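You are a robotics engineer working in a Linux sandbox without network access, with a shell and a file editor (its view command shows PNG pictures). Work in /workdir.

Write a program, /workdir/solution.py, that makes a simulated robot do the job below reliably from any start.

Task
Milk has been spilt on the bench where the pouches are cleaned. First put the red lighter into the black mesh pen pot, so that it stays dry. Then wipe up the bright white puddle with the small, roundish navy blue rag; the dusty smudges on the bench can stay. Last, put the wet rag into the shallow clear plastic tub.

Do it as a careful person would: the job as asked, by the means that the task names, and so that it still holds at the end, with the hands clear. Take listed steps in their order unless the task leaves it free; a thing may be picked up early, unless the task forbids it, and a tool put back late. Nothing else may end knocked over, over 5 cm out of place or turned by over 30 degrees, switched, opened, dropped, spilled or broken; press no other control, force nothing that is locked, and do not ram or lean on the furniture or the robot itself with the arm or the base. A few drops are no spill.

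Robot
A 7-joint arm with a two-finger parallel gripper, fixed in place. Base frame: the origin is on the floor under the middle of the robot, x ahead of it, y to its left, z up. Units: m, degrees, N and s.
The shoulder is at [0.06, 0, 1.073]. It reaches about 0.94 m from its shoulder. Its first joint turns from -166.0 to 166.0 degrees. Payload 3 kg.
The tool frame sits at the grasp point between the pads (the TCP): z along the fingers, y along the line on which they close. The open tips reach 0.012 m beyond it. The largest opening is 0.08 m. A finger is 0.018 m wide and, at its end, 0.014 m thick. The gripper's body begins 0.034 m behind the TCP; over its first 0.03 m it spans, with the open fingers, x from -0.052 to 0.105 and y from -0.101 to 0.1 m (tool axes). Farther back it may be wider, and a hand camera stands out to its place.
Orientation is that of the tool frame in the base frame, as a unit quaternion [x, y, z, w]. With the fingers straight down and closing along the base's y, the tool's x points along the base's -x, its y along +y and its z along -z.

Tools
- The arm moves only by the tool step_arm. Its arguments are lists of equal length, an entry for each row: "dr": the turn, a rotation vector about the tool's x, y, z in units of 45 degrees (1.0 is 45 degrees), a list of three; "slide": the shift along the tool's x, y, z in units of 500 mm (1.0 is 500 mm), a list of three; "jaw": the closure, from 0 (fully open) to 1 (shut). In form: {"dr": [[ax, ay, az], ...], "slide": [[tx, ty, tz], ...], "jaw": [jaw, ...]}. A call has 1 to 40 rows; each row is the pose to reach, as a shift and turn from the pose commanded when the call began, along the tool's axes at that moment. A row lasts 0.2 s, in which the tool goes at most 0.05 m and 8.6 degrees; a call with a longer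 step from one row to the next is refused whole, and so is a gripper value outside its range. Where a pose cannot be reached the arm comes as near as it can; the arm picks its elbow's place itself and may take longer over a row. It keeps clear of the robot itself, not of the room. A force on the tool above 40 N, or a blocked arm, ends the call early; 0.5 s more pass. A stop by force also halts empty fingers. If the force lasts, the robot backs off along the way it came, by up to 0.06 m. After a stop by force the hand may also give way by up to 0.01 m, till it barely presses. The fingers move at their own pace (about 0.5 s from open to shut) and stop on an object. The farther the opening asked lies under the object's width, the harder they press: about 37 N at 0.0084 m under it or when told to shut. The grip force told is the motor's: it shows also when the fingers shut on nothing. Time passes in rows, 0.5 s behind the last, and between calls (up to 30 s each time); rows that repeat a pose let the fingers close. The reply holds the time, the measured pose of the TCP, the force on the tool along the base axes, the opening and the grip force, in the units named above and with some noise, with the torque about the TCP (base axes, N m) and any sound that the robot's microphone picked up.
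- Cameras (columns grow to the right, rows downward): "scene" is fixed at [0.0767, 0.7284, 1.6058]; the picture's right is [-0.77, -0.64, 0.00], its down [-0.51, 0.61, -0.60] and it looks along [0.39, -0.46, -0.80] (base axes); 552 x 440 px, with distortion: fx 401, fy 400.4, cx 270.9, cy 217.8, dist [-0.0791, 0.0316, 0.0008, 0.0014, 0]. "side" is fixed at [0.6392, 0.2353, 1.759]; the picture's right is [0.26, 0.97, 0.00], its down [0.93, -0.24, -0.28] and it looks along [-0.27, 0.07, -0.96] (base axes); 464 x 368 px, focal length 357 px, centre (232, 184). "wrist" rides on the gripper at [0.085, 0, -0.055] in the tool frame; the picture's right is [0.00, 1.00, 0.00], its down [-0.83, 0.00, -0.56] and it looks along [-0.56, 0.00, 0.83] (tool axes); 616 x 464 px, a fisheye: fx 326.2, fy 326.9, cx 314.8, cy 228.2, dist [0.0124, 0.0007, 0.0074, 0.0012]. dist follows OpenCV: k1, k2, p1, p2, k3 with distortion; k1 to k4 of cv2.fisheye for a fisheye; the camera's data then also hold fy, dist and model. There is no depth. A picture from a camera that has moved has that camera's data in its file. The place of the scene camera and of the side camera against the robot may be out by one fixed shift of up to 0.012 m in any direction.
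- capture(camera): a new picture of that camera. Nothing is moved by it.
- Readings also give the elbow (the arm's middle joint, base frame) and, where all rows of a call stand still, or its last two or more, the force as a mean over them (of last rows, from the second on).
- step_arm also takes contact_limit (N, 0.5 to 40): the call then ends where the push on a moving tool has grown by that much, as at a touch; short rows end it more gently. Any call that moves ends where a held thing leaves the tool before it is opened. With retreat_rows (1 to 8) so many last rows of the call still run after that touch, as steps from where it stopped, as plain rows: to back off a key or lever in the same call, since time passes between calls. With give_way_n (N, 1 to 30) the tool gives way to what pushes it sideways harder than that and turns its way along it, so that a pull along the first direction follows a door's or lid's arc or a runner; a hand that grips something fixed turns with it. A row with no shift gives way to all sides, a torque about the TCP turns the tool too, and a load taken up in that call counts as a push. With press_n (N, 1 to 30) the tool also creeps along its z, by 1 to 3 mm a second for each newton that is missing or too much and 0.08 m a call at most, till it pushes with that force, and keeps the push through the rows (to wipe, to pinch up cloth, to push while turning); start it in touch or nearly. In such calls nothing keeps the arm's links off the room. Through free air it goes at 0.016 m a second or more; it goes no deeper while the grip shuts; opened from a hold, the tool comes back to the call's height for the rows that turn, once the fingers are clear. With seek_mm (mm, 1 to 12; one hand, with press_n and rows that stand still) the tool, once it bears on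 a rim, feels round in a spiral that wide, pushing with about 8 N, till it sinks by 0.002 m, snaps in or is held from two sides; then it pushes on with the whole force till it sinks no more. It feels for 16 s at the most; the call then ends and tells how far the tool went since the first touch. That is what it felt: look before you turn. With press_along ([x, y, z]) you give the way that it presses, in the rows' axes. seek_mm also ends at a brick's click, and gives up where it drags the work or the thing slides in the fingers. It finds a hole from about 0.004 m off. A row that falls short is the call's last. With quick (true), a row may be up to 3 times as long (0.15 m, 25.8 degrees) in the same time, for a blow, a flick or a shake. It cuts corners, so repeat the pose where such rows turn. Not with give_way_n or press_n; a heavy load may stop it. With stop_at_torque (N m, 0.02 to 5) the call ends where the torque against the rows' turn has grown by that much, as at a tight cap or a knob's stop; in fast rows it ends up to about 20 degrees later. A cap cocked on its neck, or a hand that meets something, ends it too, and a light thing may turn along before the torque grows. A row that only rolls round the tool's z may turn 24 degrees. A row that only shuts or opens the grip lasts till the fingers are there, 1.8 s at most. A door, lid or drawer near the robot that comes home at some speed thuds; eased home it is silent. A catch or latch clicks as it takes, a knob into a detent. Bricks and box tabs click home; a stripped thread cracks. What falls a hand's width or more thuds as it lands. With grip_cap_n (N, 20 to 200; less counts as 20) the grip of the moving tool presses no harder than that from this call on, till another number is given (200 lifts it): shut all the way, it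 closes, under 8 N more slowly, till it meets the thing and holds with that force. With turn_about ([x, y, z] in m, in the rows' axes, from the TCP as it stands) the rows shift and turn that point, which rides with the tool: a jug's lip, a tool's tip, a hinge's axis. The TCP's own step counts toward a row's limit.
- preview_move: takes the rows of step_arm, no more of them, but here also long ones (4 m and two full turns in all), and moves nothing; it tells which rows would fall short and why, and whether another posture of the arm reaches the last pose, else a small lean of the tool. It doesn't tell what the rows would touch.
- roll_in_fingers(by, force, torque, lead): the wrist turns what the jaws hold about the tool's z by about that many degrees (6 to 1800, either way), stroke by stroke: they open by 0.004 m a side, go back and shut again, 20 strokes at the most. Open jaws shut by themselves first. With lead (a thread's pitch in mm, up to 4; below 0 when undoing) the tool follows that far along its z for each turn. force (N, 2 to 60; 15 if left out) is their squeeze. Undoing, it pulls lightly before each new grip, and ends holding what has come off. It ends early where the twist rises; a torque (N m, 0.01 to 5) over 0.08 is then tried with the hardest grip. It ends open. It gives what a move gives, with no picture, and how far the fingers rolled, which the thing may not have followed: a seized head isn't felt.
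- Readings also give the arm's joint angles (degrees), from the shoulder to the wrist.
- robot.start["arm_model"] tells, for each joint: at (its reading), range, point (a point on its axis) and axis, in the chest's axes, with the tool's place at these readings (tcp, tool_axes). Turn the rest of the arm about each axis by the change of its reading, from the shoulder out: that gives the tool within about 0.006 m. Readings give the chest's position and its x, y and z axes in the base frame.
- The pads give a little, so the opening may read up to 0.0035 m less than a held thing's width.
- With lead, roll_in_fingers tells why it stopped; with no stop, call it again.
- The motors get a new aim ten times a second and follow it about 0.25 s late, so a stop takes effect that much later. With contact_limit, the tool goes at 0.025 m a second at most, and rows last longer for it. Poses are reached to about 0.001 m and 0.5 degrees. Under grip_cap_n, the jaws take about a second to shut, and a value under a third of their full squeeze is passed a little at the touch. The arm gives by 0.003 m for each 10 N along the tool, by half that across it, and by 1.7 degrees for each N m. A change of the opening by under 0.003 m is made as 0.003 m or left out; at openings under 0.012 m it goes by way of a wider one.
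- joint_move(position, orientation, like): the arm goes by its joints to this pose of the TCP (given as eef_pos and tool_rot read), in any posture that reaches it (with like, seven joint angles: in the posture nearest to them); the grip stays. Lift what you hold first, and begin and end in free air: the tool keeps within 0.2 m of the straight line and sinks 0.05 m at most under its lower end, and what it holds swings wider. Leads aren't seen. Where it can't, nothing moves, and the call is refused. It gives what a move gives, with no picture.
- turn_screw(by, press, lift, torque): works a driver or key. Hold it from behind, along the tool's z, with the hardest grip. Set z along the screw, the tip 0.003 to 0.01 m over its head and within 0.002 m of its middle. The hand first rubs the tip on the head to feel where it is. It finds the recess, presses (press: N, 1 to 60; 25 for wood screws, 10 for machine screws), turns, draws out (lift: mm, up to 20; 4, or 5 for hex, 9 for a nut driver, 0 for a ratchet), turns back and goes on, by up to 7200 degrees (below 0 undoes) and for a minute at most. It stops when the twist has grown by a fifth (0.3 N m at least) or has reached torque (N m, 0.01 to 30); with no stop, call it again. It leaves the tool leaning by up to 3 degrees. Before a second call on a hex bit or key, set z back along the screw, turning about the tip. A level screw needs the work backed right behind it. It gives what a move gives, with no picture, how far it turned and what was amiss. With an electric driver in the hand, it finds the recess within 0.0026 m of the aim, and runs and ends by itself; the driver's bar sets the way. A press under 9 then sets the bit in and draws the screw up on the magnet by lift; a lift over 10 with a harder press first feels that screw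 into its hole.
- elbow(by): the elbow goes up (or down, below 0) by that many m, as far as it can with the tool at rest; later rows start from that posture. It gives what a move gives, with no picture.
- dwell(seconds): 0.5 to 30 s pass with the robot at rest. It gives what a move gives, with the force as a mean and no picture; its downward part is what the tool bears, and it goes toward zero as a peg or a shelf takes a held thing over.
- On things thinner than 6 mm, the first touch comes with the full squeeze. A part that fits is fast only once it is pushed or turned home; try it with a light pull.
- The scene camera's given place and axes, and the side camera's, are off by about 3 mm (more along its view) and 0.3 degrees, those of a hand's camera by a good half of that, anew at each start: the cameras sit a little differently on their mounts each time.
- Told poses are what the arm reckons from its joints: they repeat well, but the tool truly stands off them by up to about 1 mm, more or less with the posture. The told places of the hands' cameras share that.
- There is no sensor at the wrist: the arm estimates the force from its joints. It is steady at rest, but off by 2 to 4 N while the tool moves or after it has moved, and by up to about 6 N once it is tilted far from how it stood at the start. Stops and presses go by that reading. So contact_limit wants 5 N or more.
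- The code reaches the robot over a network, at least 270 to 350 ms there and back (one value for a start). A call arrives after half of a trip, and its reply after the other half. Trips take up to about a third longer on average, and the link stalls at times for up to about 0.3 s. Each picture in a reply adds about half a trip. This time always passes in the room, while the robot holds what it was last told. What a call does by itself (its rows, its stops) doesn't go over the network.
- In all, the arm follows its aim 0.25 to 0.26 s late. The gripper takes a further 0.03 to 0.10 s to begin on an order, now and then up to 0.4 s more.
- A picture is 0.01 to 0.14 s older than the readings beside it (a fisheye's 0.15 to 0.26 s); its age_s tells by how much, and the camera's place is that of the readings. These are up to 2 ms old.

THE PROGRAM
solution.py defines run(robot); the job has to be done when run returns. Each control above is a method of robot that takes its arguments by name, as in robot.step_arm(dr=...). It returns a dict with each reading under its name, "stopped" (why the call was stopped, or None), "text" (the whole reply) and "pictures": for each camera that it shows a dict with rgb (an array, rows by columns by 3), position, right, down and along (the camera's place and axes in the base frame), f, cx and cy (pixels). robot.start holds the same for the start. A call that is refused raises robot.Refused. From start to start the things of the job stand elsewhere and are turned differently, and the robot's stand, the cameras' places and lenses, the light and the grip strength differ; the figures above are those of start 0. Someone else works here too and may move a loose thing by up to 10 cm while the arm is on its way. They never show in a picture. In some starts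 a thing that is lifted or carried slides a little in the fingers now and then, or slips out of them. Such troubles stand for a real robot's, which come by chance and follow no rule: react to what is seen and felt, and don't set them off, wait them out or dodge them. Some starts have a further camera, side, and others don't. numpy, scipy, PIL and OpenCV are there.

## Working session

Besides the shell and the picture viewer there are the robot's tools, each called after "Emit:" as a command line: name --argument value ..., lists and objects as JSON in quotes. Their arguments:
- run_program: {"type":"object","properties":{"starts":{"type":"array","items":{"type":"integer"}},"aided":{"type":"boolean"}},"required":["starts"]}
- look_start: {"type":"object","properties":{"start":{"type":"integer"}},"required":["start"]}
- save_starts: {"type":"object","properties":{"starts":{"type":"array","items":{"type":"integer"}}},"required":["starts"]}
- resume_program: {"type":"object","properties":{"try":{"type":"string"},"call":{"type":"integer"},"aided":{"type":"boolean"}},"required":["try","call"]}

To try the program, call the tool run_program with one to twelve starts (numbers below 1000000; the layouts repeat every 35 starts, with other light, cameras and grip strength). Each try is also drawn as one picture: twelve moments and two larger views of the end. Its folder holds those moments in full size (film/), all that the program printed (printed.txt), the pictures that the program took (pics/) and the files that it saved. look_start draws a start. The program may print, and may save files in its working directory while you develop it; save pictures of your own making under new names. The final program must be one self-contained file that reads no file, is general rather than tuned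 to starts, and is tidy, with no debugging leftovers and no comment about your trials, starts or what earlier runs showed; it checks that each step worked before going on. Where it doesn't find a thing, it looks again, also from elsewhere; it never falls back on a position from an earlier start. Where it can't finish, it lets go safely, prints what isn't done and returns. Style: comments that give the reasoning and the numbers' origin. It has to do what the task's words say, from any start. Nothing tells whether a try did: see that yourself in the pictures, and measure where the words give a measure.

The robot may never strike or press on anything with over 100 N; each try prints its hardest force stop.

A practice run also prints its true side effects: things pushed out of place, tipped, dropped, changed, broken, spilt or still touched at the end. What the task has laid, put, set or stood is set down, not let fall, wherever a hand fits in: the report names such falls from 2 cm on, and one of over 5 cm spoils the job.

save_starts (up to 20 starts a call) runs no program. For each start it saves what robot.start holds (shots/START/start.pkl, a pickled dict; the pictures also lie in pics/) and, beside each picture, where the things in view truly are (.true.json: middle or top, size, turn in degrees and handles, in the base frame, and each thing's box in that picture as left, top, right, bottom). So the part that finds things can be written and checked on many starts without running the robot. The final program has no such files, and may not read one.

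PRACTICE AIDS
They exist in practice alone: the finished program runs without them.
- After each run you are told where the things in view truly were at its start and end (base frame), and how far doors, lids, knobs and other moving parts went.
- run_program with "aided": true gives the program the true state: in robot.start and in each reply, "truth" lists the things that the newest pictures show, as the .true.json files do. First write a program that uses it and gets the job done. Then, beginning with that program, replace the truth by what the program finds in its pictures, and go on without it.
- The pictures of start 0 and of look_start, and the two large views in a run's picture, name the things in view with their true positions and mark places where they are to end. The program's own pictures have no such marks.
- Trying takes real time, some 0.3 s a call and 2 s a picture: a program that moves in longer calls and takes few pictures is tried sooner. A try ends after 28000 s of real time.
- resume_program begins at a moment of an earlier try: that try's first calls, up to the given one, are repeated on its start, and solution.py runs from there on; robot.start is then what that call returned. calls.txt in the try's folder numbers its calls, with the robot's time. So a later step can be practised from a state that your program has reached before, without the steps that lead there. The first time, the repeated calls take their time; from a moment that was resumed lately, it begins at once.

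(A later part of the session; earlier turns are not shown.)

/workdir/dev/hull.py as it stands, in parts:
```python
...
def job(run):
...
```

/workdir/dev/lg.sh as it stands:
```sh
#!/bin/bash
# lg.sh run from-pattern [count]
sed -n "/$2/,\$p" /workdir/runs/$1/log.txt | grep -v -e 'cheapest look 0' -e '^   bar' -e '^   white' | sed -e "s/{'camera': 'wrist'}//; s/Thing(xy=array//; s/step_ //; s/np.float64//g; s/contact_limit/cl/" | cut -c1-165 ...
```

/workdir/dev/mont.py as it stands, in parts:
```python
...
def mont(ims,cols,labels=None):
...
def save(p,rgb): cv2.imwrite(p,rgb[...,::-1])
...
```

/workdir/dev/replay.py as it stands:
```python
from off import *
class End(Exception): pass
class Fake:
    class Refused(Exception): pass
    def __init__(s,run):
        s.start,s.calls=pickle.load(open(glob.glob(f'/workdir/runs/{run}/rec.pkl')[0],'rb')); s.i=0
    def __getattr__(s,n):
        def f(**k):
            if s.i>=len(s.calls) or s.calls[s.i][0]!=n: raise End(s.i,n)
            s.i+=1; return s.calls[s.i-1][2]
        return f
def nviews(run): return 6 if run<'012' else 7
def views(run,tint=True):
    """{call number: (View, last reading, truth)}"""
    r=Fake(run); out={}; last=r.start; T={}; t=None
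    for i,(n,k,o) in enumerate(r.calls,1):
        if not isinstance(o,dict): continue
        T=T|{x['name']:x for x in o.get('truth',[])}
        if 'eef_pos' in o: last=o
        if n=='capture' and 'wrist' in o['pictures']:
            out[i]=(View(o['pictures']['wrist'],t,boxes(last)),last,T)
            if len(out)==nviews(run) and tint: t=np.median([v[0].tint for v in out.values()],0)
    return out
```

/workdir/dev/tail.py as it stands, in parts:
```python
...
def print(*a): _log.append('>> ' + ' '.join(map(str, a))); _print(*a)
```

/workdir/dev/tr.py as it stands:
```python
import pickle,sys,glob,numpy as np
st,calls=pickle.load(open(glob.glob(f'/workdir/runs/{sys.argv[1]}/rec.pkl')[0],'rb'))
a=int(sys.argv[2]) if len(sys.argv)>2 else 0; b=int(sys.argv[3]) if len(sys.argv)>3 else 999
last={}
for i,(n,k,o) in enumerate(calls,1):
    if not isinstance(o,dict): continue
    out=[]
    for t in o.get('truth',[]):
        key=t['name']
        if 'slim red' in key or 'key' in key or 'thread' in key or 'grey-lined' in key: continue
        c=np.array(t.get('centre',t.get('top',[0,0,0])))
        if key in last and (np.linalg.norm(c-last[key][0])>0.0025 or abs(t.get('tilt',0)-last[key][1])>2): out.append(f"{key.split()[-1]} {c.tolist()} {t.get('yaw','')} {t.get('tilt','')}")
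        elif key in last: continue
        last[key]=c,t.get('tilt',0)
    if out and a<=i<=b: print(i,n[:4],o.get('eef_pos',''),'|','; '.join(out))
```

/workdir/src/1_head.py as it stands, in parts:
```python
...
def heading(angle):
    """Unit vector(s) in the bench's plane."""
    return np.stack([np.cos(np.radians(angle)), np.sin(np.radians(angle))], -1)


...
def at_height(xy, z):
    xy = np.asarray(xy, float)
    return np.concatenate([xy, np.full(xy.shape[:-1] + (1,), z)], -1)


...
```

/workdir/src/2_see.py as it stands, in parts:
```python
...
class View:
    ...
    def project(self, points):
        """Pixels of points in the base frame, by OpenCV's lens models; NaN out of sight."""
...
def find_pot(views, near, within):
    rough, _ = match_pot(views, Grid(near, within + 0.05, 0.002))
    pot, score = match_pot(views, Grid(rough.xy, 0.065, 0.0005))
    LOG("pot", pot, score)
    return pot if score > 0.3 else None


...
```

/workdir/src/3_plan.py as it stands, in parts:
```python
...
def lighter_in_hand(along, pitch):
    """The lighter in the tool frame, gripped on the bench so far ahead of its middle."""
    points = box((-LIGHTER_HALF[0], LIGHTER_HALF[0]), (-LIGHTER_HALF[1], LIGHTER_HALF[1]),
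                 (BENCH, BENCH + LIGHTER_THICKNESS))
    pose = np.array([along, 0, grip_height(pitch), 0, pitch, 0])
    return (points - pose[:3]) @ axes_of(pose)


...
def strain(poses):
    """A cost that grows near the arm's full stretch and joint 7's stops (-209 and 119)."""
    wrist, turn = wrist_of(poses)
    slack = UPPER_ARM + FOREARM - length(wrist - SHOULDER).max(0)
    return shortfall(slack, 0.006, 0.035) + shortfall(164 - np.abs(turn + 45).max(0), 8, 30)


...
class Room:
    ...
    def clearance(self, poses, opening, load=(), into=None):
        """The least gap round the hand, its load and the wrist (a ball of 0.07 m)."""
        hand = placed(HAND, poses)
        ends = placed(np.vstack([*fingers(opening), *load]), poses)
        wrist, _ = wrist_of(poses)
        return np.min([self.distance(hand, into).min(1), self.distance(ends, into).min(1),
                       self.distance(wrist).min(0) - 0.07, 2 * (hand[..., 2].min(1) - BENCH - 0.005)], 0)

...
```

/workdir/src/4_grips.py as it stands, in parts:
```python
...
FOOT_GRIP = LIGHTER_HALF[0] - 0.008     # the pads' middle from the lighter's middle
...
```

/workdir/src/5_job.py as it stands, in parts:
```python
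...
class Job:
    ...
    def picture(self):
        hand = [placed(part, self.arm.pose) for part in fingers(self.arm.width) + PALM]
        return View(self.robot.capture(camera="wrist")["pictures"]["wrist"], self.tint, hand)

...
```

Emit:
run_program --starts '[5,7,2,3,4,6,8,9,12,13,14,15]' --aided true

```text
start 5: the program ran to its end; ended at 216 s after 90 calls; force stops 0; side effects: none; picture: runs/012_start5/film.png
truly, at the start (base frame, m): gas lighter middle [0.312, 0.661, 0.766], turned 162.0 degrees; pen pot middle [0.397, 0.402, 0.809], turned 46.0 degrees; navy wiping rag middle [0.489, 0.578, 0.761], its own corners [[0.425, 0.542, 0.761], [0.468, 0.504, 0.761], [0.567, 0.567, 0.761], [0.488, 0.654, 0.761]], 100% lying open; clear plastic tub middle [0.607, 0.276, 0.782], turned 101.0 degrees; small toothbrush for seams middle [0.692, 0.1, 0.764], turned -45.0 degrees; wooden toggle middle [0.707, 0.142, 0.762], turned -45.0 degrees
truly, at the end (base frame, m): gas lighter middle [0.359, 0.595, 0.766], turned -144.0 degrees; pen pot middle [0.397, 0.402, 0.809], turned 46.0 degrees; navy wiping rag middle [0.489, 0.578, 0.761], its own corners [[0.425, 0.542, 0.761], [0.468, 0.504, 0.761], [0.567, 0.567, 0.761], [0.488, 0.654, 0.761]], 100% lying open; clear plastic tub middle [0.607, 0.276, 0.782], turned 101.0 degrees; lighter key middle [0.385, 0.62, 0.766], slid to -0.0 (shut 0.0, open 0.005); black-lined red pouch middle [0.345, 0.761, 0.828]; tailor's chalk middle [0.429, 0.5, 0.763], turned 35.0 degrees; deep teal pouch middle [0.683, 0.517, 0.87]; spray head middle [0.228, 0.948, 0.912], turned 93.0 degrees; spray bottle middle [0.229, 0.933, 0.823], turned 93.0 degrees; spray trigger middle [0.227, 0.97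, 0.895], turned to -0.0 degrees (shut 0.0, open 20.0); narrow teal pouch middle [0.672, 0.753, 0.81]; shallow teal pouch middle [0.72, 0.591, 0.82]; cord end middle [0.052, 0.813, 0.762], turned 22.0 degrees; slim red pouch middle [0.709, 0.62, 0.778]
truly, parts that move: lighter key slides from 0 (shut) to 5 (open) mm: -0 at the start, -0 to -0 on the way, -0 at the end; spray trigger turns from 0 (shut) to 20 (open) degrees: -0 at the start, -0 to -0 on the way, -0 at the end
the lighter is not in the fingers; trying again
the lighter is not in the fingers; trying again
the pot is not where it was; trying again
the pot is not where it was; trying again
the pot is not where it was; trying again
the pot is not where it was; trying again
the pot is not where it was; trying again
the pot is not where it was. Not done: the lighter into the pot, wiping up the milk, the rag into the tub

start 7: the program ran to its end; ended at 245 s after 94 calls; force stops 0; side effects: pen pot was pushed out of place; picture: runs/012_start7/film.png
truly, at the start (base frame, m): gas lighter middle [0.506, 0.568, 0.766], turned -16.0 degrees; pen pot middle [0.689, 0.305, 0.809], turned 138.0 degrees; navy wiping rag middle [0.631, 0.578, 0.761], its own corners [[0.566, 0.542, 0.761], [0.61, 0.504, 0.761], [0.709, 0.567, 0.761], [0.63, 0.654, 0.761]], 100% lying open; clear plastic tub middle [0.762, 0.207, 0.782], turned 46.0 degrees
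truly, at the end (base frame, m): gas lighter middle [0.574, 0.405, 0.766], turned -22.0 degrees; pen pot middle [0.74, 0.289, 0.809], turned 139.0 degrees; navy wiping rag middle [0.631, 0.578, 0.761], its own corners [[0.566, 0.542, 0.761], [0.61, 0.504, 0.761], [0.709, 0.567, 0.761], [0.63, 0.654, 0.761]], 100% lying open; clear plastic tub middle [0.764, 0.205, 0.782], turned 44.0 degrees; lighter key middle [0.538, 0.413, 0.766], slid to -0.0 (shut 0.0, open 0.005); tailor's chalk middle [0.571, 0.5, 0.763], turned 35.0 degrees; deep teal pouch middle [0.824, 0.517, 0.87]; slim red pouch middle [0.919, 0.435, 0.818]; shallow teal pouch middle [0.861, 0.591, 0.82]; slim red pouch middle [0.919, 0.435, 0.779]; slim red pouch middle [0.851, 0.62, 0.778]; black-lined red pouch middle [0.486, 0.759, 0.828]; wooden toggle middle [0.849, 0.141, 0.762], turned -45.0 degrees; small toothbrush for seams middle [0.834, 0.1, 0.764], turned -45.0 degrees
truly, parts that move: spray trigger turns from 0 (shut) to 20 (open) degrees: -0 at the start, -0 to -0 on the way, -0 at the end; lighter key slides from 0 (shut) to 5 (open) mm: -0 at the start, -0 to -0 on the way, -0 at the end
the pot is not where it was; trying again
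the pot is not where it was; trying again
the pot is not where it was; trying again
the pot is not where it was; trying again
the pot is not where it was; trying again
the pot is not where it was; trying again
the pot is not where it was; trying again
the pot is not where it was. Not done: the lighter into the pot, wiping up the milk, the rag into the tub

start 2: the program ran to its end; ended at 282 s after 126 calls; force stops 0; side effects: none; picture: runs/012_start2/film.png
truly, at the start (base frame, m): gas lighter middle [0.382, 0.593, 0.766], turned -74.0 degrees; pen pot middle [0.481, 0.453, 0.809], turned 149.0 degrees; navy wiping rag middle [0.595, 0.614, 0.761], its own corners [[0.531, 0.577, 0.761], [0.574, 0.539, 0.761], [0.673, 0.603, 0.761], [0.594, 0.689, 0.761]], 100% lying open; clear plastic tub middle [0.725, 0.306, 0.782], turned -70.0 degrees
truly, at the end (base frame, m): gas lighter middle [0.498, 0.466, 0.804], turned 137.0 degrees; pen pot middle [0.501, 0.453, 0.809], turned 170.0 degrees; navy wiping rag middle [0.722, 0.302, 0.775], its own corners [[0.718, 0.239, 0.789], [0.762, 0.262, 0.778], [0.698, 0.346, 0.765], [0.714, 0.329, 0.765]], 46% lying open; clear plastic tub middle [0.725, 0.306, 0.782], turned -70.0 degrees; deep teal pouch middle [0.789, 0.552, 0.87]; slim red pouch middle [0.883, 0.47, 0.818]; slim red pouch middle [0.883, 0.47, 0.779]; wooden toggle middle [0.813, 0.177, 0.762], turned -45.0 degrees; lighter key middle [0.514, 0.459, 0.772], slid to -0.0 (shut 0.0, open 0.005); small toothbrush for seams middle [0.798, 0.135, 0.764], turned -45.0 degrees; tailor's chalk middle [0.535, 0.536, 0.763], turned 35.0 degrees; shallow teal pouch middle [0.826, 0.626, 0.82]; slim red pouch middle [0.815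, 0.655, 0.778]
truly, parts that move: spray trigger turns from 0 (shut) to 20 (open) degrees: -0 at the start, -0 to -0 on the way, -0 at the end; lighter key slides from 0 (shut) to 5 (open) mm: -0 at the start, -0 to -0 on the way, -0 at the end
the lighter is not where it was; trying again
the hand met something on its way into the pot; trying again
the hand met something on its way into the pot; trying again
the lighter is not to be seen in the pot; trying again
done

start 3: the program ran to its end; ended at 148 s after 59 calls; force stops 0; side effects: none; picture: runs/012_start3/film.png
truly, at the start (base frame, m): gas lighter middle [0.472, 0.525, 0.766], turned 35.0 degrees; pen pot middle [0.596, 0.398, 0.809], turned -150.0 degrees; navy wiping rag middle [0.631, 0.578, 0.761], its own corners [[0.566, 0.542, 0.761], [0.61, 0.504, 0.761], [0.709, 0.567, 0.761], [0.63, 0.654, 0.761]], 100% lying open; clear plastic tub middle [0.747, 0.25, 0.782], turned 111.0 degrees
truly, at the end (base frame, m): gas lighter middle [0.492, 0.517, 0.766], turned 82.0 degrees; pen pot middle [0.596, 0.398, 0.809], turned -150.0 degrees; navy wiping rag middle [0.631, 0.578, 0.761], its own corners [[0.566, 0.542, 0.761], [0.61, 0.504, 0.761], [0.709, 0.567, 0.761], [0.63, 0.654, 0.761]], 100% lying open; clear plastic tub middle [0.747, 0.25, 0.782], turned 111.0 degrees; lighter key middle [0.493, 0.48, 0.766], slid to -0.0 (shut 0.0, open 0.005); tailor's chalk middle [0.571, 0.5, 0.763], turned 35.0 degrees; black-lined red pouch middle [0.486, 0.759, 0.828]; deep teal pouch middle [0.824, 0.517, 0.87]; shallow teal pouch middle [0.861, 0.591, 0.82]; spray head middle [0.37, 0.947, 0.912], turned 93.0 degrees; narrow teal pouch middle [0.813, 0.753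, 0.81]; slim red pouch middle [0.851, 0.62, 0.778]
truly, parts that move: lighter key slides from 0 (shut) to 5 (open) mm: -0 at the start, -0 to -0 on the way, -0 at the end; spray trigger turns from 0 (shut) to 20 (open) degrees: -0 at the start, -0 to -0 on the way, -0 at the end
the pot is not where it was; trying again
the pot is not where it was; trying again
the pot is not where it was; trying again
the pot is not where it was; trying again
the pot is not where it was; trying again
the pot is not where it was; trying again
the pot is not where it was; trying again
the pot is not where it was. Not done: the lighter into the pot, wiping up the milk, the rag into the tub

start 4: the program ran to its end; ended at 165 s after 68 calls; force stops 0; side effects: none; picture: runs/012_start4/film.png
truly, at the start (base frame, m): gas lighter middle [0.432, 0.654, 0.766], turned 79.0 degrees; pen pot middle [0.524, 0.469, 0.809], turned 136.0 degrees; navy wiping rag middle [0.56, 0.649, 0.761], its own corners [[0.495, 0.613, 0.761], [0.539, 0.575, 0.761], [0.638, 0.638, 0.761], [0.559, 0.725, 0.761]], 100% lying open; clear plastic tub middle [0.68, 0.338, 0.782], turned -110.0 degrees
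truly, at the end (base frame, m): gas lighter middle [0.521, 0.483, 0.804], turned 139.0 degrees; pen pot middle [0.524, 0.469, 0.809], turned 136.0 degrees; navy wiping rag middle [0.683, 0.338, 0.775], its own corners [[0.651, 0.284, 0.78], [0.685, 0.277, 0.775], [0.688, 0.374, 0.768], [0.689, 0.387, 0.765]], 42% lying open; clear plastic tub middle [0.68, 0.338, 0.782], turned -110.0 degrees; deep teal pouch middle [0.753, 0.588, 0.87]; slim red pouch middle [0.848, 0.506, 0.818]; slim red pouch middle [0.848, 0.506, 0.779]; wooden toggle middle [0.778, 0.212, 0.762], turned -45.0 degrees; small toothbrush for seams middle [0.763, 0.171, 0.764], turned -45.0 degrees; tailor's chalk middle [0.5, 0.571, 0.763], turned 35.0 degrees; shallow teal pouch middle [0.79, 0.662, 0.82]; slim red pouch middle [0.78, 0.691, 0.778]
truly, parts that move: lighter key slides from 0 (shut) to 5 (open) mm: -0 at the start, -0 to -0 on the way, -0 at the end; spray trigger turns from 0 (shut) to 20 (open) degrees: -0 at the start, -0 to -0 on the way, -0 at the end
done

start 6: the program ran to its end; ended at 148 s after 62 calls; force stops 0; side effects: none; picture: runs/012_start6/film.png
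truly, at the start (base frame, m): gas lighter middle [0.445, 0.537, 0.766], turned 162.0 degrees; pen pot middle [0.503, 0.39, 0.809], turned 53.0 degrees; navy wiping rag middle [0.631, 0.578, 0.761], its own corners [[0.566, 0.542, 0.761], [0.61, 0.504, 0.761], [0.709, 0.567, 0.761], [0.63, 0.654, 0.761]], 100% lying open; clear plastic tub middle [0.698, 0.306, 0.782], turned 26.0 degrees; lighter key middle [0.481, 0.531, 0.766], slid to -0.0 (shut 0.0, open 0.005)
truly, at the end (base frame, m): gas lighter middle [0.495, 0.39, 0.802], turned 171.0 degrees; pen pot middle [0.503, 0.39, 0.809], turned 53.0 degrees; navy wiping rag middle [0.697, 0.315, 0.775], its own corners [[0.641, 0.283, 0.778], [0.658, 0.266, 0.77], [0.75, 0.299, 0.765], [0.738, 0.336, 0.765]], 48% lying open; clear plastic tub middle [0.698, 0.306, 0.782], turned 26.0 degrees; deep teal pouch middle [0.824, 0.517, 0.87]; slim red pouch middle [0.919, 0.435, 0.818]; tailor's chalk middle [0.571, 0.5, 0.763], turned 35.0 degrees; slim red pouch middle [0.919, 0.435, 0.779]; shallow teal pouch middle [0.861, 0.591, 0.82]; wooden toggle middle [0.849, 0.141, 0.762], turned -45.0 degrees; small toothbrush for seams middle [0.834, 0.1, 0.764], turned -45.0 degrees; slim red pouch middle [0.851, 0.62, 0.778]
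truly, parts that move: lighter key slides from 0 (shut) to 5 (open) mm: -0 at the start, -0 to -0 on the way, -0 at the end; spray trigger turns from 0 (shut) to 20 (open) degrees: -0 at the start, -0 to -0 on the way, -0 at the end
the lighter is not where it was; trying again
done

start 8: the program ran to its end; ended at 155 s after 63 calls; force stops 0; side effects: none; picture: runs/012_start8/film.png
truly, at the start (base frame, m): gas lighter middle [0.357, 0.576, 0.766], turned -126.0 degrees; pen pot middle [0.588, 0.242, 0.809], turned -67.0 degrees; navy wiping rag middle [0.56, 0.579, 0.761], its own corners [[0.495, 0.542, 0.761], [0.539, 0.504, 0.761], [0.638, 0.567, 0.761], [0.559, 0.654, 0.761]], 100% lying open; clear plastic tub middle [0.752, 0.282, 0.782], turned 48.0 degrees
truly, at the end (base frame, m): gas lighter middle [0.58, 0.234, 0.803], turned -143.0 degrees; pen pot middle [0.588, 0.242, 0.809], turned -67.0 degrees; navy wiping rag middle [0.75, 0.284, 0.77], its own corners [[0.694, 0.251, 0.784], [0.732, 0.226, 0.77], [0.804, 0.308, 0.778], [0.774, 0.306, 0.765]], 51% lying open; clear plastic tub middle [0.752, 0.282, 0.782], turned 48.0 degrees; wooden toggle middle [0.778, 0.142, 0.762], turned -45.0 degrees; slim red pouch middle [0.848, 0.435, 0.818]; small toothbrush for seams middle [0.763, 0.1, 0.764], turned -45.0 degrees; deep teal pouch middle [0.753, 0.517, 0.87]; slim red pouch middle [0.848, 0.435, 0.779]; tape dispenser middle [1.057, 0.062, 0.805], turned -45.0 degrees; shallow teal pouch middle [0.79, 0.591, 0.82]; slim red pouch middle [0.78, 0.62, 0.778]
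truly, parts that move: lighter key slides from 0 (shut) to 5 (open) mm: -0 at the start, -0 to -0 on the way, -0 at the end; spray trigger turns from 0 (shut) to 20 (open) degrees: -0 at the start, -0 to -0 on the way, -0 at the end
the lighter is not where it was; trying again
done

start 9: the program ran to its end; ended at 161 s after 69 calls; force stops 0; side effects: none; picture: runs/012_start9/film.png
truly, at the start (base frame, m): gas lighter middle [0.478, 0.543, 0.766], turned -167.0 degrees; pen pot middle [0.429, 0.4, 0.809], turned -134.0 degrees; navy wiping rag middle [0.595, 0.543, 0.761], its own corners [[0.531, 0.507, 0.761], [0.574, 0.469, 0.761], [0.673, 0.532, 0.761], [0.594, 0.618, 0.761]], 100% lying open; clear plastic tub middle [0.637, 0.38, 0.782], turned -56.0 degrees
truly, at the end (base frame, m): gas lighter middle [0.429, 0.4, 0.795], turned -175.0 degrees; pen pot middle [0.429, 0.4, 0.809], turned -134.0 degrees; navy wiping rag middle [0.636, 0.381, 0.777], its own corners [[0.602, 0.371, 0.789], [0.631, 0.331, 0.773], [0.663, 0.366, 0.767], [0.665, 0.399, 0.798]], 34% lying open; clear plastic tub middle [0.637, 0.38, 0.782], turned -56.0 degrees; deep teal pouch middle [0.789, 0.481, 0.87]; tailor's chalk middle [0.535, 0.465, 0.763], turned 35.0 degrees; slim red pouch middle [0.883, 0.4, 0.818]; lighter key middle [0.456, 0.409, 0.771], slid to -0.0 (shut 0.0, open 0.005); slim red pouch middle [0.884, 0.4, 0.779]; shallow teal pouch middle [0.826, 0.556, 0.82]; wooden toggle middle [0.813, 0.106, 0.762], turned -45.0 degrees; slim red pouch middle [0.816, 0.585, 0.778]; small toothbrush for seams middle [0.798, 0.065, 0.764], turned -45.0 degrees; narrow teal pouch middle [0.778, 0.718, 0.81]
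truly, parts that move: lighter key slides from 0 (shut) to 5 (open) mm: -0 at the start, -0 to -0 on the way, -0 at the end; spray trigger turns from 0 (shut) to 20 (open) degrees: -0 at the start, -0 to -0 on the way, -0 at the end
done

start 12: the program ran to its end; ended at 140 s after 55 calls; force stops 0; side effects: none; picture: runs/012_start12/film.png
truly, at the start (base frame, m): gas lighter middle [0.407, 0.595, 0.766], turned -180.0 degrees; pen pot middle [0.55, 0.447, 0.809], turned 112.0 degrees; navy wiping rag middle [0.595, 0.614, 0.761], its own corners [[0.531, 0.577, 0.761], [0.574, 0.539, 0.761], [0.673, 0.602, 0.761], [0.594, 0.689, 0.761]], 100% lying open; clear plastic tub middle [0.697, 0.254, 0.782], turned 59.0 degrees
truly, at the end (base frame, m): gas lighter middle [0.541, 0.446, 0.802], turned 173.0 degrees; pen pot middle [0.55, 0.447, 0.809], turned 112.0 degrees; navy wiping rag middle [0.688, 0.243, 0.774], its own corners [[0.648, 0.212, 0.794], [0.686, 0.191, 0.789], [0.742, 0.276, 0.765], [0.686, 0.248, 0.765]], 47% lying open; clear plastic tub middle [0.697, 0.254, 0.782], turned 59.0 degrees; wooden toggle middle [0.813, 0.177, 0.762], turned -45.0 degrees; deep teal pouch middle [0.789, 0.552, 0.87]; small toothbrush for seams middle [0.798, 0.135, 0.764], turned -45.0 degrees; slim red pouch middle [0.884, 0.47, 0.818]; slim red pouch middle [0.884, 0.47, 0.779]; tailor's chalk middle [0.535, 0.535, 0.763], turned 35.0 degrees; shallow teal pouch middle [0.826, 0.626, 0.82]; slim red pouch middle [0.816, 0.655, 0.778]
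truly, parts that move: spray trigger turns from 0 (shut) to 20 (open) degrees: -0 at the start, -0 to -0 on the way, -0 at the end; lighter key slides from 0 (shut) to 5 (open) mm: -0 at the start, -0 to -0 on the way, -0 at the end
done

start 13: the program ran to its end; ended at 146 s after 55 calls; force stops 0; side effects: none; picture: runs/012_start13/film.png
truly, at the start (base frame, m): gas lighter middle [0.278, 0.588, 0.766], turned 42.0 degrees; pen pot middle [0.576, 0.377, 0.809], turned 123.0 degrees; navy wiping rag middle [0.525, 0.614, 0.761], its own corners [[0.46, 0.577, 0.761], [0.504, 0.539, 0.761], [0.603, 0.602, 0.761], [0.524, 0.689, 0.761]], 100% lying open; clear plastic tub middle [0.797, 0.24, 0.782], turned -53.0 degrees
truly, at the end (base frame, m): gas lighter middle [0.486, 0.418, 0.766], turned 112.0 degrees; pen pot middle [0.576, 0.377, 0.809], turned 123.0 degrees; navy wiping rag middle [0.525, 0.614, 0.761], its own corners [[0.46, 0.577, 0.761], [0.504, 0.539, 0.761], [0.603, 0.602, 0.761], [0.524, 0.689, 0.761]], 100% lying open; clear plastic tub middle [0.797, 0.24, 0.782], turned -53.0 degrees; lighter key middle [0.504, 0.387, 0.766], slid to -0.0 (shut 0.0, open 0.005); tailor's chalk middle [0.464, 0.535, 0.763], turned 35.0 degrees; deep teal pouch middle [0.718, 0.552, 0.87]; shallow teal pouch middle [0.755, 0.626, 0.82]; slim red pouch middle [0.813, 0.47, 0.818]; black-lined red pouch middle [0.38, 0.794, 0.828]; slim red pouch middle [0.813, 0.47, 0.779]; slim red pouch middle [0.745, 0.655, 0.778]
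truly, parts that move: lighter key slides from 0 (shut) to 5 (open) mm: -0 at the start, -0 to -0 on the way, -0 at the end; spray trigger turns from 0 (shut) to 20 (open) degrees: -0 at the start, -0 to -0 on the way, -0 at the end
the pot is not where it was; trying again
the pot is not where it was; trying again
the pot is not where it was; trying again
the pot is not where it was; trying again
the pot is not where it was; trying again
the pot is not where it was; trying again
the pot is not where it was; trying again
the pot is not where it was. Not done: the lighter into the pot, wiping up the milk, the rag into the tub

start 14: the program ran to its end; ended at 197 s after 86 calls; force stops 0; side effects: none; picture: runs/012_start14/film.png
truly, at the start (base frame, m): gas lighter middle [0.337, 0.489, 0.766], turned -161.0 degrees; pen pot middle [0.429, 0.338, 0.809], turned 122.0 degrees; navy wiping rag middle [0.56, 0.508, 0.761], its own corners [[0.496, 0.471, 0.761], [0.539, 0.433, 0.761], [0.638, 0.496, 0.761], [0.559, 0.583, 0.761]], 100% lying open; clear plastic tub middle [0.639, 0.317, 0.782], turned -5.0 degrees
truly, at the end (base frame, m): gas lighter middle [0.42, 0.338, 0.802], turned 152.0 degrees; pen pot middle [0.428, 0.338, 0.809], turned 122.0 degrees; navy wiping rag middle [0.64, 0.321, 0.774], its own corners [[0.576, 0.298, 0.774], [0.598, 0.313, 0.765], [0.7, 0.305, 0.779], [0.661, 0.306, 0.765]], 37% lying open; clear plastic tub middle [0.639, 0.317, 0.782], turned -5.0 degrees; deep teal pouch middle [0.753, 0.446, 0.87]; slim red pouch middle [0.848, 0.364, 0.818]; slim red pouch middle [0.848, 0.364, 0.779]; lighter key middle [0.439, 0.335, 0.771], slid to -0.0 (shut 0.0, open 0.005); tailor's chalk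 middle [0.5, 0.429, 0.763], turned 35.0 degrees; wooden toggle middle [0.778, 0.071, 0.762], turned -45.0 degrees; shallow teal pouch middle [0.791, 0.52, 0.82]; small toothbrush for seams middle [0.763, 0.029, 0.764], turned -45.0 degrees; slim red pouch middle [0.78, 0.549, 0.778]
truly, parts that move: spray trigger turns from 0 (shut) to 20 (open) degrees: -0 at the start, -0 to -0 on the way, -0 at the end; lighter key slides from 0 (shut) to 5 (open) mm: -0 at the start, -0 to -0 on the way, -0 at the end
the lighter is not where it was; trying again
a move ended early: stopped in row 3: the held thing left the tool; the commanded pose is now the measured one; trying again
done

start 15: the program ran to its end; ended at 140 s after 56 calls; force stops 0; side effects: none; picture: runs/012_start15/film.png
truly, at the start (base frame, m): gas lighter middle [0.475, 0.632, 0.766], turned -128.0 degrees; pen pot middle [0.562, 0.329, 0.809], turned -136.0 degrees; navy wiping rag middle [0.595, 0.614, 0.761], its own corners [[0.531, 0.577, 0.761], [0.574, 0.539, 0.761], [0.673, 0.603, 0.761], [0.594, 0.689, 0.761]], 100% lying open; clear plastic tub middle [0.735, 0.321, 0.782], turned -82.0 degrees
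truly, at the end (base frame, m): gas lighter middle [0.623, 0.388, 0.766], turned 108.0 degrees; pen pot middle [0.562, 0.329, 0.809], turned -136.0 degrees; navy wiping rag middle [0.595, 0.614, 0.761], its own corners [[0.531, 0.577, 0.761], [0.574, 0.539, 0.761], [0.673, 0.603, 0.761], [0.594, 0.689, 0.761]], 100% lying open; clear plastic tub middle [0.735, 0.321, 0.782], turned -82.0 degrees; lighter key middle [0.64, 0.355, 0.766], slid to -0.0 (shut 0.0, open 0.005); deep teal pouch middle [0.789, 0.552, 0.87]; tailor's chalk middle [0.535, 0.536, 0.763], turned 35.0 degrees; slim red pouch middle [0.883, 0.47, 0.818]; shallow teal pouch middle [0.826, 0.626, 0.82]; slim red pouch middle [0.883, 0.47, 0.779]; slim red pouch middle [0.815, 0.655, 0.778]; wooden toggle middle [0.813, 0.177, 0.762], turned -45.0 degrees; small toothbrush for seams middle [0.798, 0.135, 0.764], turned -45.0 degrees; black-lined red pouch middle [0.45, 0.794, 0.828]; narrow teal pouch middle [0.778, 0.789, 0.81]
truly, parts that move: lighter key slides from 0 (shut) to 5 (open) mm: -0 at the start, -0 to -0 on the way, -0 at the end; spray trigger turns from 0 (shut) to 20 (open) degrees: -0 at the start, -0 to -0 on the way, -0 at the end
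the pot is not where it was; trying again
the pot is not where it was; trying again
the pot is not where it was; trying again
the pot is not where it was; trying again
the pot is not where it was; trying again
the pot is not where it was; trying again
the pot is not where it was; trying again
the pot is not where it was. Not done: the lighter into the pot, wiping up the milk, the rag into the tub
```

```bash
cd /workdir/dev && cat > t3.py <<'E'
from replay import *
ims=[];names=[]
for s in (5,7,3,13,15,2,4,6,8,9,12,14):
    run=f'012_start{s}'; W=views(run); n=0
    for i,(v,o,T) in W.items():
        if 0.015<o['grip_width']<0.028 and abs(o['eef_pos'][2]-0.958)<0.008 and n<(2 if s in(7,2) else 1):
            n+=1; c=np.array(T['pen pot']['centre'][:2]); find_pot([v],c,.02); p,sc=LAST['pot'][-1]
            print(s,i,np.round((p.xy-c)*1000),round(sc,2),'eye',v.eye-[*c,.76],T['gas lighter'].get('tilt'))
            im=v.picture['rgb'].copy()
            for z in (.763,.855):
              for xy,col in ((c,(0,255,0)),(p.xy,(255,0,255))):
                for u in v.project(at_height(xy+.04*heading(np.arange(0,360,15)),z)):
                    if np.isfinite(u).all(): cv2.circle(im,tuple(int(x) for x in u),1,col,-1)
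            ims.append(im[:,80:536]);names.append(f'{s}/{i}')
save('a.png',mont(ims[:8],4,names))
E
python t3.py; cd ..; python dev/tr.py 012_start7 | grep 'pot \['; python dev/tr.py 012_start2 | grep 'pot \[' | cut -c1-150
```

```text
5 60 [-87. -53.] 0.24 eye [0.0553 0.0681 0.1731] 75
7 23 [ 1. -1.] 0.26 eye [-0.1313  0.0436  0.1724] 70
7 29 [  62. -125.] 0.23 eye [-0.0829  0.0371  0.1686] 74
3 22 [-135. -135.] 0.0 eye [ 0.0088 -0.0877  0.1685] 71
13 22 [-135. -135.] 0.0 eye [ 0.0112 -0.0852  0.1726] 71
15 22 [-3. -2.] 0.22 eye [0.072  0.0478 0.1996] 71
2 56 [-2. -1.] 0.57 eye [ 0.0855 -0.0202  0.1994] 97
2 63 [-2. -1.] 0.6 eye [ 0.0878 -0.0219  0.1999] 105
4 35 [-2.  4.] 0.49 eye [ 0.0772 -0.0425  0.1976] 72
6 29 [-6.  3.] 0.47 eye [ 0.0892 -0.0053  0.1997] 71
8 29 [-0. -1.] 0.3 eye [0.0844 0.0376 0.2004] 75
9 35 [-1.  3.] 0.52 eye [ 0.0839 -0.042   0.2   ] 71
12 22 [-0.  2.] 0.52 eye [ 0.0927 -0.0068  0.1985] 70
14 52 [-4.  4.] 0.53 eye [ 0.0573 -0.0683  0.199 ] 71
22 step [0.7015, 0.2997, 0.9571] | lighter [0.701, 0.299, 0.922] -16.0 70; pot [0.74, 0.289, 0.809] 139.0 0; tub [0.764, 0.205, 0.782] 44.0 0
64 step [0.4803, 0.4517, 0.8892] | lighter [0.432, 0.462, 0.871] -12.0 155; pot [0.457, 0.459, 0.821] 147.0 26
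66 step [0.4701, 0.4543, 0.9583] | lighter [0.422, 0.465, 0.94] -12.0 156; pot [0.501, 0.453, 0.809] 170.0 0
```

View /workdir/dev/a.png

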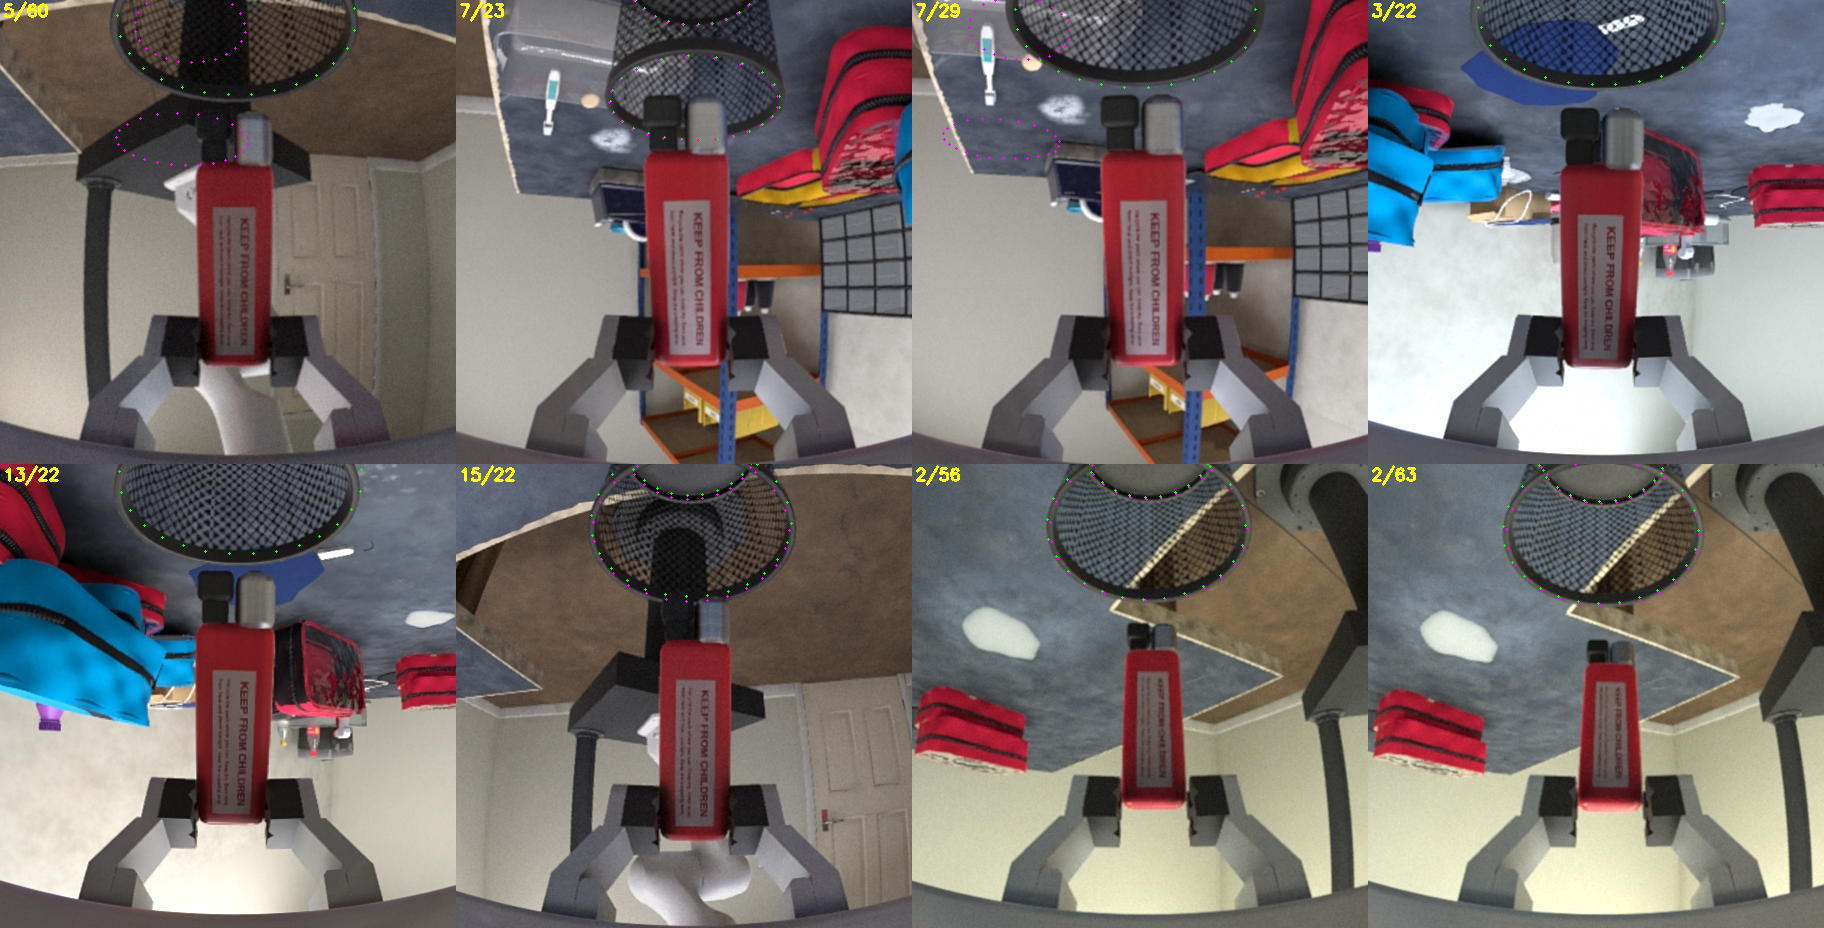

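```bash
cd /workdir; python dev/tr.py 012_start2 40 90 | cut -c1-130; dev/lg.sh 012_start7 'foot grip' 22 | tail -13
```

```text
41 step [0.3342, 0.6489, 0.7977] | lighter [0.332, 0.65, 0.789] 153.0 1
42 step [0.4248, 0.5887, 0.7998] | lighter [0.422, 0.59, 0.791] 162.0 0
43 step [0.4248, 0.589, 0.7746] | lighter [0.422, 0.59, 0.766] 162.0 0
54 step [0.3931, 0.5977, 0.8018] | lighter [0.422, 0.589, 0.791] 163.0 1
55 step [0.4683, 0.4546, 0.9586] | lighter [0.448, 0.459, 0.914] -16.0 97
57 step [0.4694, 0.4548, 0.9425] | lighter [0.448, 0.46, 0.899] -14.0 98
58 step [0.4704, 0.4543, 0.9418] | lighter [0.445, 0.46, 0.9] -10.0 105
59 step [0.4677, 0.4555, 0.9591] | lighter [0.442, 0.461, 0.917] -10.0 105
60 step [0.4354, 0.4625, 0.9299] | lighter [0.46, 0.456, 0.887] 166.0 43
62 step [0.4711, 0.4536, 0.9582] | lighter [0.445, 0.459, 0.916] -10.0 105
64 step [0.4803, 0.4517, 0.8892] | lighter [0.432, 0.462, 0.871] -12.0 155; pot [0.457, 0.459, 0.821] 147.0 26
66 step [0.4701, 0.4543, 0.9583] | lighter [0.422, 0.465, 0.94] -12.0 156; pot [0.501, 0.453, 0.809] 170.0 0
67 step [0.439, 0.4623, 0.9297] | lighter [0.433, 0.463, 0.878] 4.0 92
69 step [0.4898, 0.4542, 0.9585] | lighter [0.442, 0.466, 0.94] -14.0 155
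71 step [0.5018, 0.4512, 0.8664] | lighter [0.452, 0.464, 0.868] -14.0 176
72 step [0.5013, 0.4515, 0.863] | lighter [0.452, 0.464, 0.865] -14.0 175
74 step [0.5018, 0.4515, 0.8629] | lighter [0.404, 0.51, 0.766] 154.0 0
20 3  t48.1 p[0.5372, 0.5602, 0.7772] F[-0.2, 1.1, 2.8] w0.0222/34.3 q[50, 66, -8, 58, 29, 71, 49]  
21 3  t49.6 p[0.5373, 0.5599, 0.8011] F[1.1, -0.3, 0.2] w0.0222/34.1 q[50, 63, -8, 59, 29, 72, 49]  
   cheapest reach the pot 3.1581089967793408 64 399
   entry [  0.6877   0.3044   0.858  -19.2615 -48.       0.    ]
   route 1.0084561850306921 1.0
22 30  t56.7 p[0.7015, 0.2997, 0.9571] F[1.9, 1.3, 0.2] w0.0221/34.0 q[82, 47, -60, 112, -5, 12, 67]  
23 capture 
   pot ([0.7583, 0.2166]), yaw=0.0) 0.2786068022251129
>> the pot is not where it was; trying again
   cheapest look 1.46999518340443 568 5040
   route 0.5526310670867954 0.5
24 23  t63.2 p[0.7208, 0.2692, 0.9298] F[-2.3, -2.3, -0.4] w0.0221/34.3 q[29, 49, -22, 68, 42, 84, 49]  
25 capture 
```

```bash
cd /workdir/dev && cat > rows.py <<'E'
from hull import *
def rows_of(r,i):
    k=r.calls[i-1][1]; o=next(c[2] for c in r.calls[i-2::-1] if isinstance(c[2],dict) and 'eef_pos' in c[2])
    R=Rotation.from_quat(o['tool_rot']); p=o['eef_pos']+R.apply(np.array(k['slide'])*.5)
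    e=(R*Rotation.from_rotvec(np.array(k['dr'])*np.pi/4)*Rotation.from_rotvec([0,np.pi,0])).as_euler('ZYX',degrees=True)
    return np.c_[p,np.degrees(np.unwrap(np.radians(e[:,0]))),e[:,1],-e[:,2]]
if __name__=='__main__':
    j,V,T=job(sys.argv[1]); r=Fake(sys.argv[1]); P=rows_of(r,int(sys.argv[2]))
    load=[lighter_in_hand(FOOT_GRIP,float(sys.argv[3]))] if len(sys.argv)>3 else []
    print(np.c_[P,j.room.clearance(P,.022,load),strain(P)]); print(r.calls[int(sys.argv[2])-1][2]['text'][200:600])
E
python rows.py 012_start7 22 23; ./lg.sh 012_start7 'foot grip' 1
```

```text
[[  0.5373   0.5599   0.8011 -16.4362  22.9535   0.0523   0.026    0.1648]
 [  0.5373   0.5599   0.8011 -16.4362  22.9535   0.0523   0.026    0.1648]
 [  0.5202   0.5495   0.8034 -16.4362  20.0843   0.0457   0.0352   0.    ]
 [  0.5031   0.5391   0.8056 -16.4362  17.2151   0.0392   0.0467   0.    ]
 [  0.4888   0.5276   0.809  -16.4362  14.3459   0.0327   0.0618   0.    ]
 [  0.4744   0.516    0.8123 -16.4362  11.4767   0.0261   0.0769   0.    ]
 [  0.4626   0.5035   0.8154 -16.4362   8.6076   0.0196   0.0925   0.    ]
 [  0.4508   0.4909   0.8186 -16.4362   5.7384   0.0131   0.1077   0.    ]
 [  0.4414   0.4774   0.8186 -16.4362   2.8692   0.0065   0.1235   0.    ]
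 [  0.432    0.464    0.8186 -16.4362   0.      -0.       0.1398   0.    ]
 [  0.4302   0.4511   0.8186 -16.4362   0.      -0.       0.1524   0.    ]
 [  0.433    0.4366   0.8186 -16.5707   0.      -0.       0.165    0.    ]
 [  0.4404   0.4205   0.8186 -16.9071  -0.      -0.       0.1752   0.    ]
 [  0.4525   0.4029   0.8186 -17.2434   0.      -0.       0.1644   0.    ]
 [  0.4693   0.3839   0.823  -17.5798  -0.      -0.       0.1428   0.    ]
 [  0.4801   0.3736   0.838  -17.7479  -0.      -0.       0.1314   0.    ]
 [  0.4909   0.3633   0.853  -17.9161   0.      -0.       0.1224   0.    ]
 [  0.5122   0.3583   0.868  -18.0843  -2.8324   0.0023   0.112    0.    ]
 [  0.5336   0.3533   0.883  -18.2524  -5.6649   0.0047   0.1072   0.    ]
 [  0.5582   0.3465   0.898  -18.4206 -10.609    0.0054   0.0883   0.    ]
 [  0.5827   0.3396   0.913  -18.5888 -15.5532   0.0062   0.0736   0.    ]
 [  0.6013   0.3337   0.913  -18.7009 -20.2571   0.0057   0.0607   0.    ]
 [  0.62     0.3278   0.913  -18.813  -24.961    0.0052   0.0461   0.0315]
 [  0.6386   0.3219   0.913  -18.9251 -29.6649   0.0047   0.029    1.0085]
 [  0.6593   0.3145   0.913  -19.0373 -35.7766   0.0031   0.0078      inf]
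 [  0.6801   0.3071   0.913  -19.1494 -41.8883   0.0016   0.          inf]
 [  0.7009   0.2998   0.913  -19.2615 -48.      -0.       0.          inf]
 [  0.7009   0.2998   0.913  -19.2615 -48.      -0.       0.          inf]
 [  0.7009   0.2998   0.9357 -19.2615 -48.      -0.       0.0033      inf]
 [  0.7009   0.2998   0.9584 -19.2615 -48.      -0.       0.026       inf]]
2.5, 47.1, -60.3, 112.4, -5.4, 12.4, 66.6]
elbow: [0.1649, 0.2479, 1.2579]
joints allow a turn about the tool's z of: [100.0, -310.0]
chest position: [-0.0001, 0.0, 1.0731]
chest axes: [[1.0, 0.0, 0.0], [0.0, 1.0, 0.0], [0.0, 0.0, 1.0]]
   foot grip [  0.5376   0.5599   0.7764 -16.2601  23.       0.    ] 2.9320975548464694
```

```bash
cd /workdir; dev/lg.sh 012_start5 'foot grip' 62 | grep -v -e route -e 'pot (' -e capture -e cheapest | cut -c1-150; python dev/tr.py 012_start5 0 60 | cut -c1-130
```

```text
   foot grip [   0.2809    0.6734    0.7762 -199.0256   20.        0.    ] inf
   relay [  0.289    0.6707   0.7762  30.9744 -20.       0.    ] 0.07323321268448525 6.088318589035311 [  0.319    0.6107   0.7762  66.1512 -20.      
15 27  t37.2 p[0.2916, 0.671, 0.8176] F[-0.6, 0.4, -0.7] w0.073/0.1 q[92, 45, -21, 100, -1, 22, 48]  
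   lighter at [-0.0249 -0.0103] [0.0448 0.0173]
17 2  t39.1 p[0.2884, 0.671, 0.8007] F[-1.5, -0.6, 1.2] w0.073/0.0 q[91, 47, -20, 100, 0, 21, 48]  
18 5 {'cl': 6} t40.9 p[0.2888, 0.6703, 0.777] F[1.4, 0.1, 2.2] w0.073/0.0 q[90, 50, -19, 99, 0, 20, 48]  
19 3  t42.8 p[0.2887, 0.6704, 0.7773] F[0.9, 0.9, 5.1] w0.0231/22.9 q[90, 50, -19, 99, 0, 20, 48]  
20 3  t44.2 p[0.289, 0.67, 0.8007] F[-0.3, -1.2, 0.0] w0.0231/22.7 q[91, 47, -20, 100, -1, 22, 48]  
21 22  t45.6 p[0.289, 0.6701, 0.8609] F[0.3, -0.4, 0.2] w0.0/17.6 q[92, 40, -21, 102, -2, 27, 47] stopped in row 3: the held thing left the tool; the 
>> the lighter is not in the fingers; trying again
22 33  t53.1 p[0.2433, 0.6611, 0.9297] F[-0.8, 0.5, 0.1] w0.0/17.9 q[73, 30, 7, 102, -45, 46, -81]  
23 1  t54.6 p[0.2433, 0.6611, 0.9297] F[-0.6, 0.5, 0.1] w0.0801/0.0 q[73, 30, 7, 102, -45, 46, -81]  
25 8  t57.7 p[0.2871, 0.6707, 0.9302] F[0.7, -0.9, -1.0] w0.0801/0.0 q[67, 30, 8, 102, -48, 37, -94]  
   foot grip [   0.2967    0.6801    0.7762 -524.4759   20.        0.    ] inf
   relay [  0.3049   0.6824   0.7762  45.5241 -20.       0.    ] 0.052950417228136044 5.300064176465441 [  0.3349   0.5924   0.7762  65.2586 -20.     
27 33  t66.1 p[0.3048, 0.6824, 0.8213] F[0.6, 1.3, 0.7] w0.053/0.0 q[83, 45, -13, 99, -2, 19, 31]  
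   lighter at [-0.0456 -0.0165] [0.0455 0.0151]
29 2  t68.0 p[0.3052, 0.6827, 0.8011] F[1.5, 1.6, -0.3] w0.053/0.0 q[82, 47, -13, 98, -1, 19, 31]  
30 5 {'cl': 6} t69.8 p[0.3046, 0.6822, 0.7761] F[1.2, 0.1, 1.2] w0.053/0.1 q[82, 50, -12, 97, -1, 16, 31]  
31 3  t71.5 p[0.305, 0.6817, 0.7756] F[1.1, 0.3, 0.8] w0.0222/23.3 q[82, 50, -12, 97, -1, 16, 31]  
32 3  t72.9 p[0.3039, 0.6826, 0.8016] F[0.4, 1.5, -0.5] w0.0222/23.1 q[83, 47, -13, 98, -2, 18, 32]  
33 19  t77.7 p[0.3357, 0.5926, 0.8015] F[-0.8, -0.3, 0.0] w0.0222/23.2 q[67, 37, -1, 116, 6, 6, -5]  
34 6 {'cl': 6} t79.7 p[0.335, 0.5923, 0.7758] F[-0.5, -0.7, -0.1] w0.0222/23.2 q[67, 41, -1, 115, 6, 4, -5]  
35 3  t81.4 p[0.3349, 0.5922, 0.7757] F[-0.4, -0.8, 0.2] w0.0403/0.0 q[67, 41, -1, 115, 6, 4, -5]  
36 3  t82.8 p[0.3348, 0.5927, 0.8167] F[-1.2, 1.3, 0.5] w0.0403/0.1 q[69, 35, -3, 117, 9, 8, -7]  
37 21  t88.0 p[0.3798, 0.5843, 0.9299] F[-2.5, 1.4, 1.3] w0.0403/0.1 q[66, 38, -15, 85, 36, 76, 48]  
38 1  t89.3 p[0.3797, 0.5844, 0.93] F[-2.3, 2.3, 0.1] w0.0801/0.0 q[66, 38, -15, 85, 37, 76, 48]  
40 40  t99.1 p[0.3214, 0.5108, 0.8852] F[0.0, 0.4, 0.1] w0.04/0.1 q[59, 20, 4, 122, -2, 38, -110]  
41 38  t107.5 p[0.3293, 0.5814, 0.8221] F[-0.3, -1.2, 0.5] w0.04/0.0 q[71, 36, -10, 125, -20, -17, -159]  
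   lighter at [-0.0249 -0.0116] [0.0395 0.0117]
43 2  t109.4 p[0.3277, 0.5803, 0.802] F[-1.2, -0.5, 0.7] w0.04/0.0 q[71, 40, -10, 124, -21, -20, -159]  
44 6 {'cl': 6} t111.4 p[0.3288, 0.5809, 0.7771] F[0.1, 0.4, -0.7] w0.04/0.0 q[72, 44, -11, 122, -20, -22, -158]  
45 3  t113.1 p[0.3291, 0.581, 0.7769] F[0.4, 1.3, -0.1] w0.0224/23.3 q[71, 44, -10, 122, -21, -21, -158]  
46 3  t114.5 p[0.3278, 0.581, 0.8012] F[-1.0, 1.1, 0.9] w0.0224/23.1 q[72, 40, -11, 124, -21, -20, -158]  
   entry [  0.3981   0.4044   0.858  230.0999 -36.       0.    ]
47 20  t116.5 p[0.3387, 0.5562, 0.8527] F[-0.9, -0.7, 0.3] w0.0/18.5 q[62, 28, -3, 128, -27, -8, -157] stopped in row 4: the held thing left the tool;
>> the lighter is not in the fingers; trying again
19 step [0.2887, 0.6704, 0.7773] | lighter [0.333, 0.686, 0.766] -164.0 0
20 step [0.289, 0.67, 0.8007] | lighter [0.333, 0.686, 0.789] -163.0 1; pouch [0.346, 0.762, 0.828]  
21 step [0.289, 0.6701, 0.8609] | lighter [0.328, 0.687, 0.766] -165.0 0; pouch [0.344, 0.758, 0.828]  
31 step [0.305, 0.6817, 0.7756] | lighter [0.318, 0.695, 0.766] -134.0 0
32 step [0.3039, 0.6826, 0.8016] | lighter [0.317, 0.696, 0.792] -134.0 0; pouch [0.346, 0.763, 0.828]  
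33 step [0.3357, 0.5926, 0.8015] | lighter [0.344, 0.609, 0.792] -114.0 0
34 step [0.335, 0.5923, 0.7758] | lighter [0.343, 0.609, 0.766] -114.0 0
46 step [0.3278, 0.581, 0.8012] | lighter [0.341, 0.609, 0.791] -115.0 0
47 step [0.3387, 0.5562, 0.8527] | lighter [0.341, 0.601, 0.766] -103.0 0
58 step [0.3324, 0.5706, 0.8012] | lighter [0.339, 0.601, 0.789] -103.0 3
59 step [0.3893, 0.3939, 0.9581] | lighter [0.389, 0.392, 0.923] -131.0 75
```

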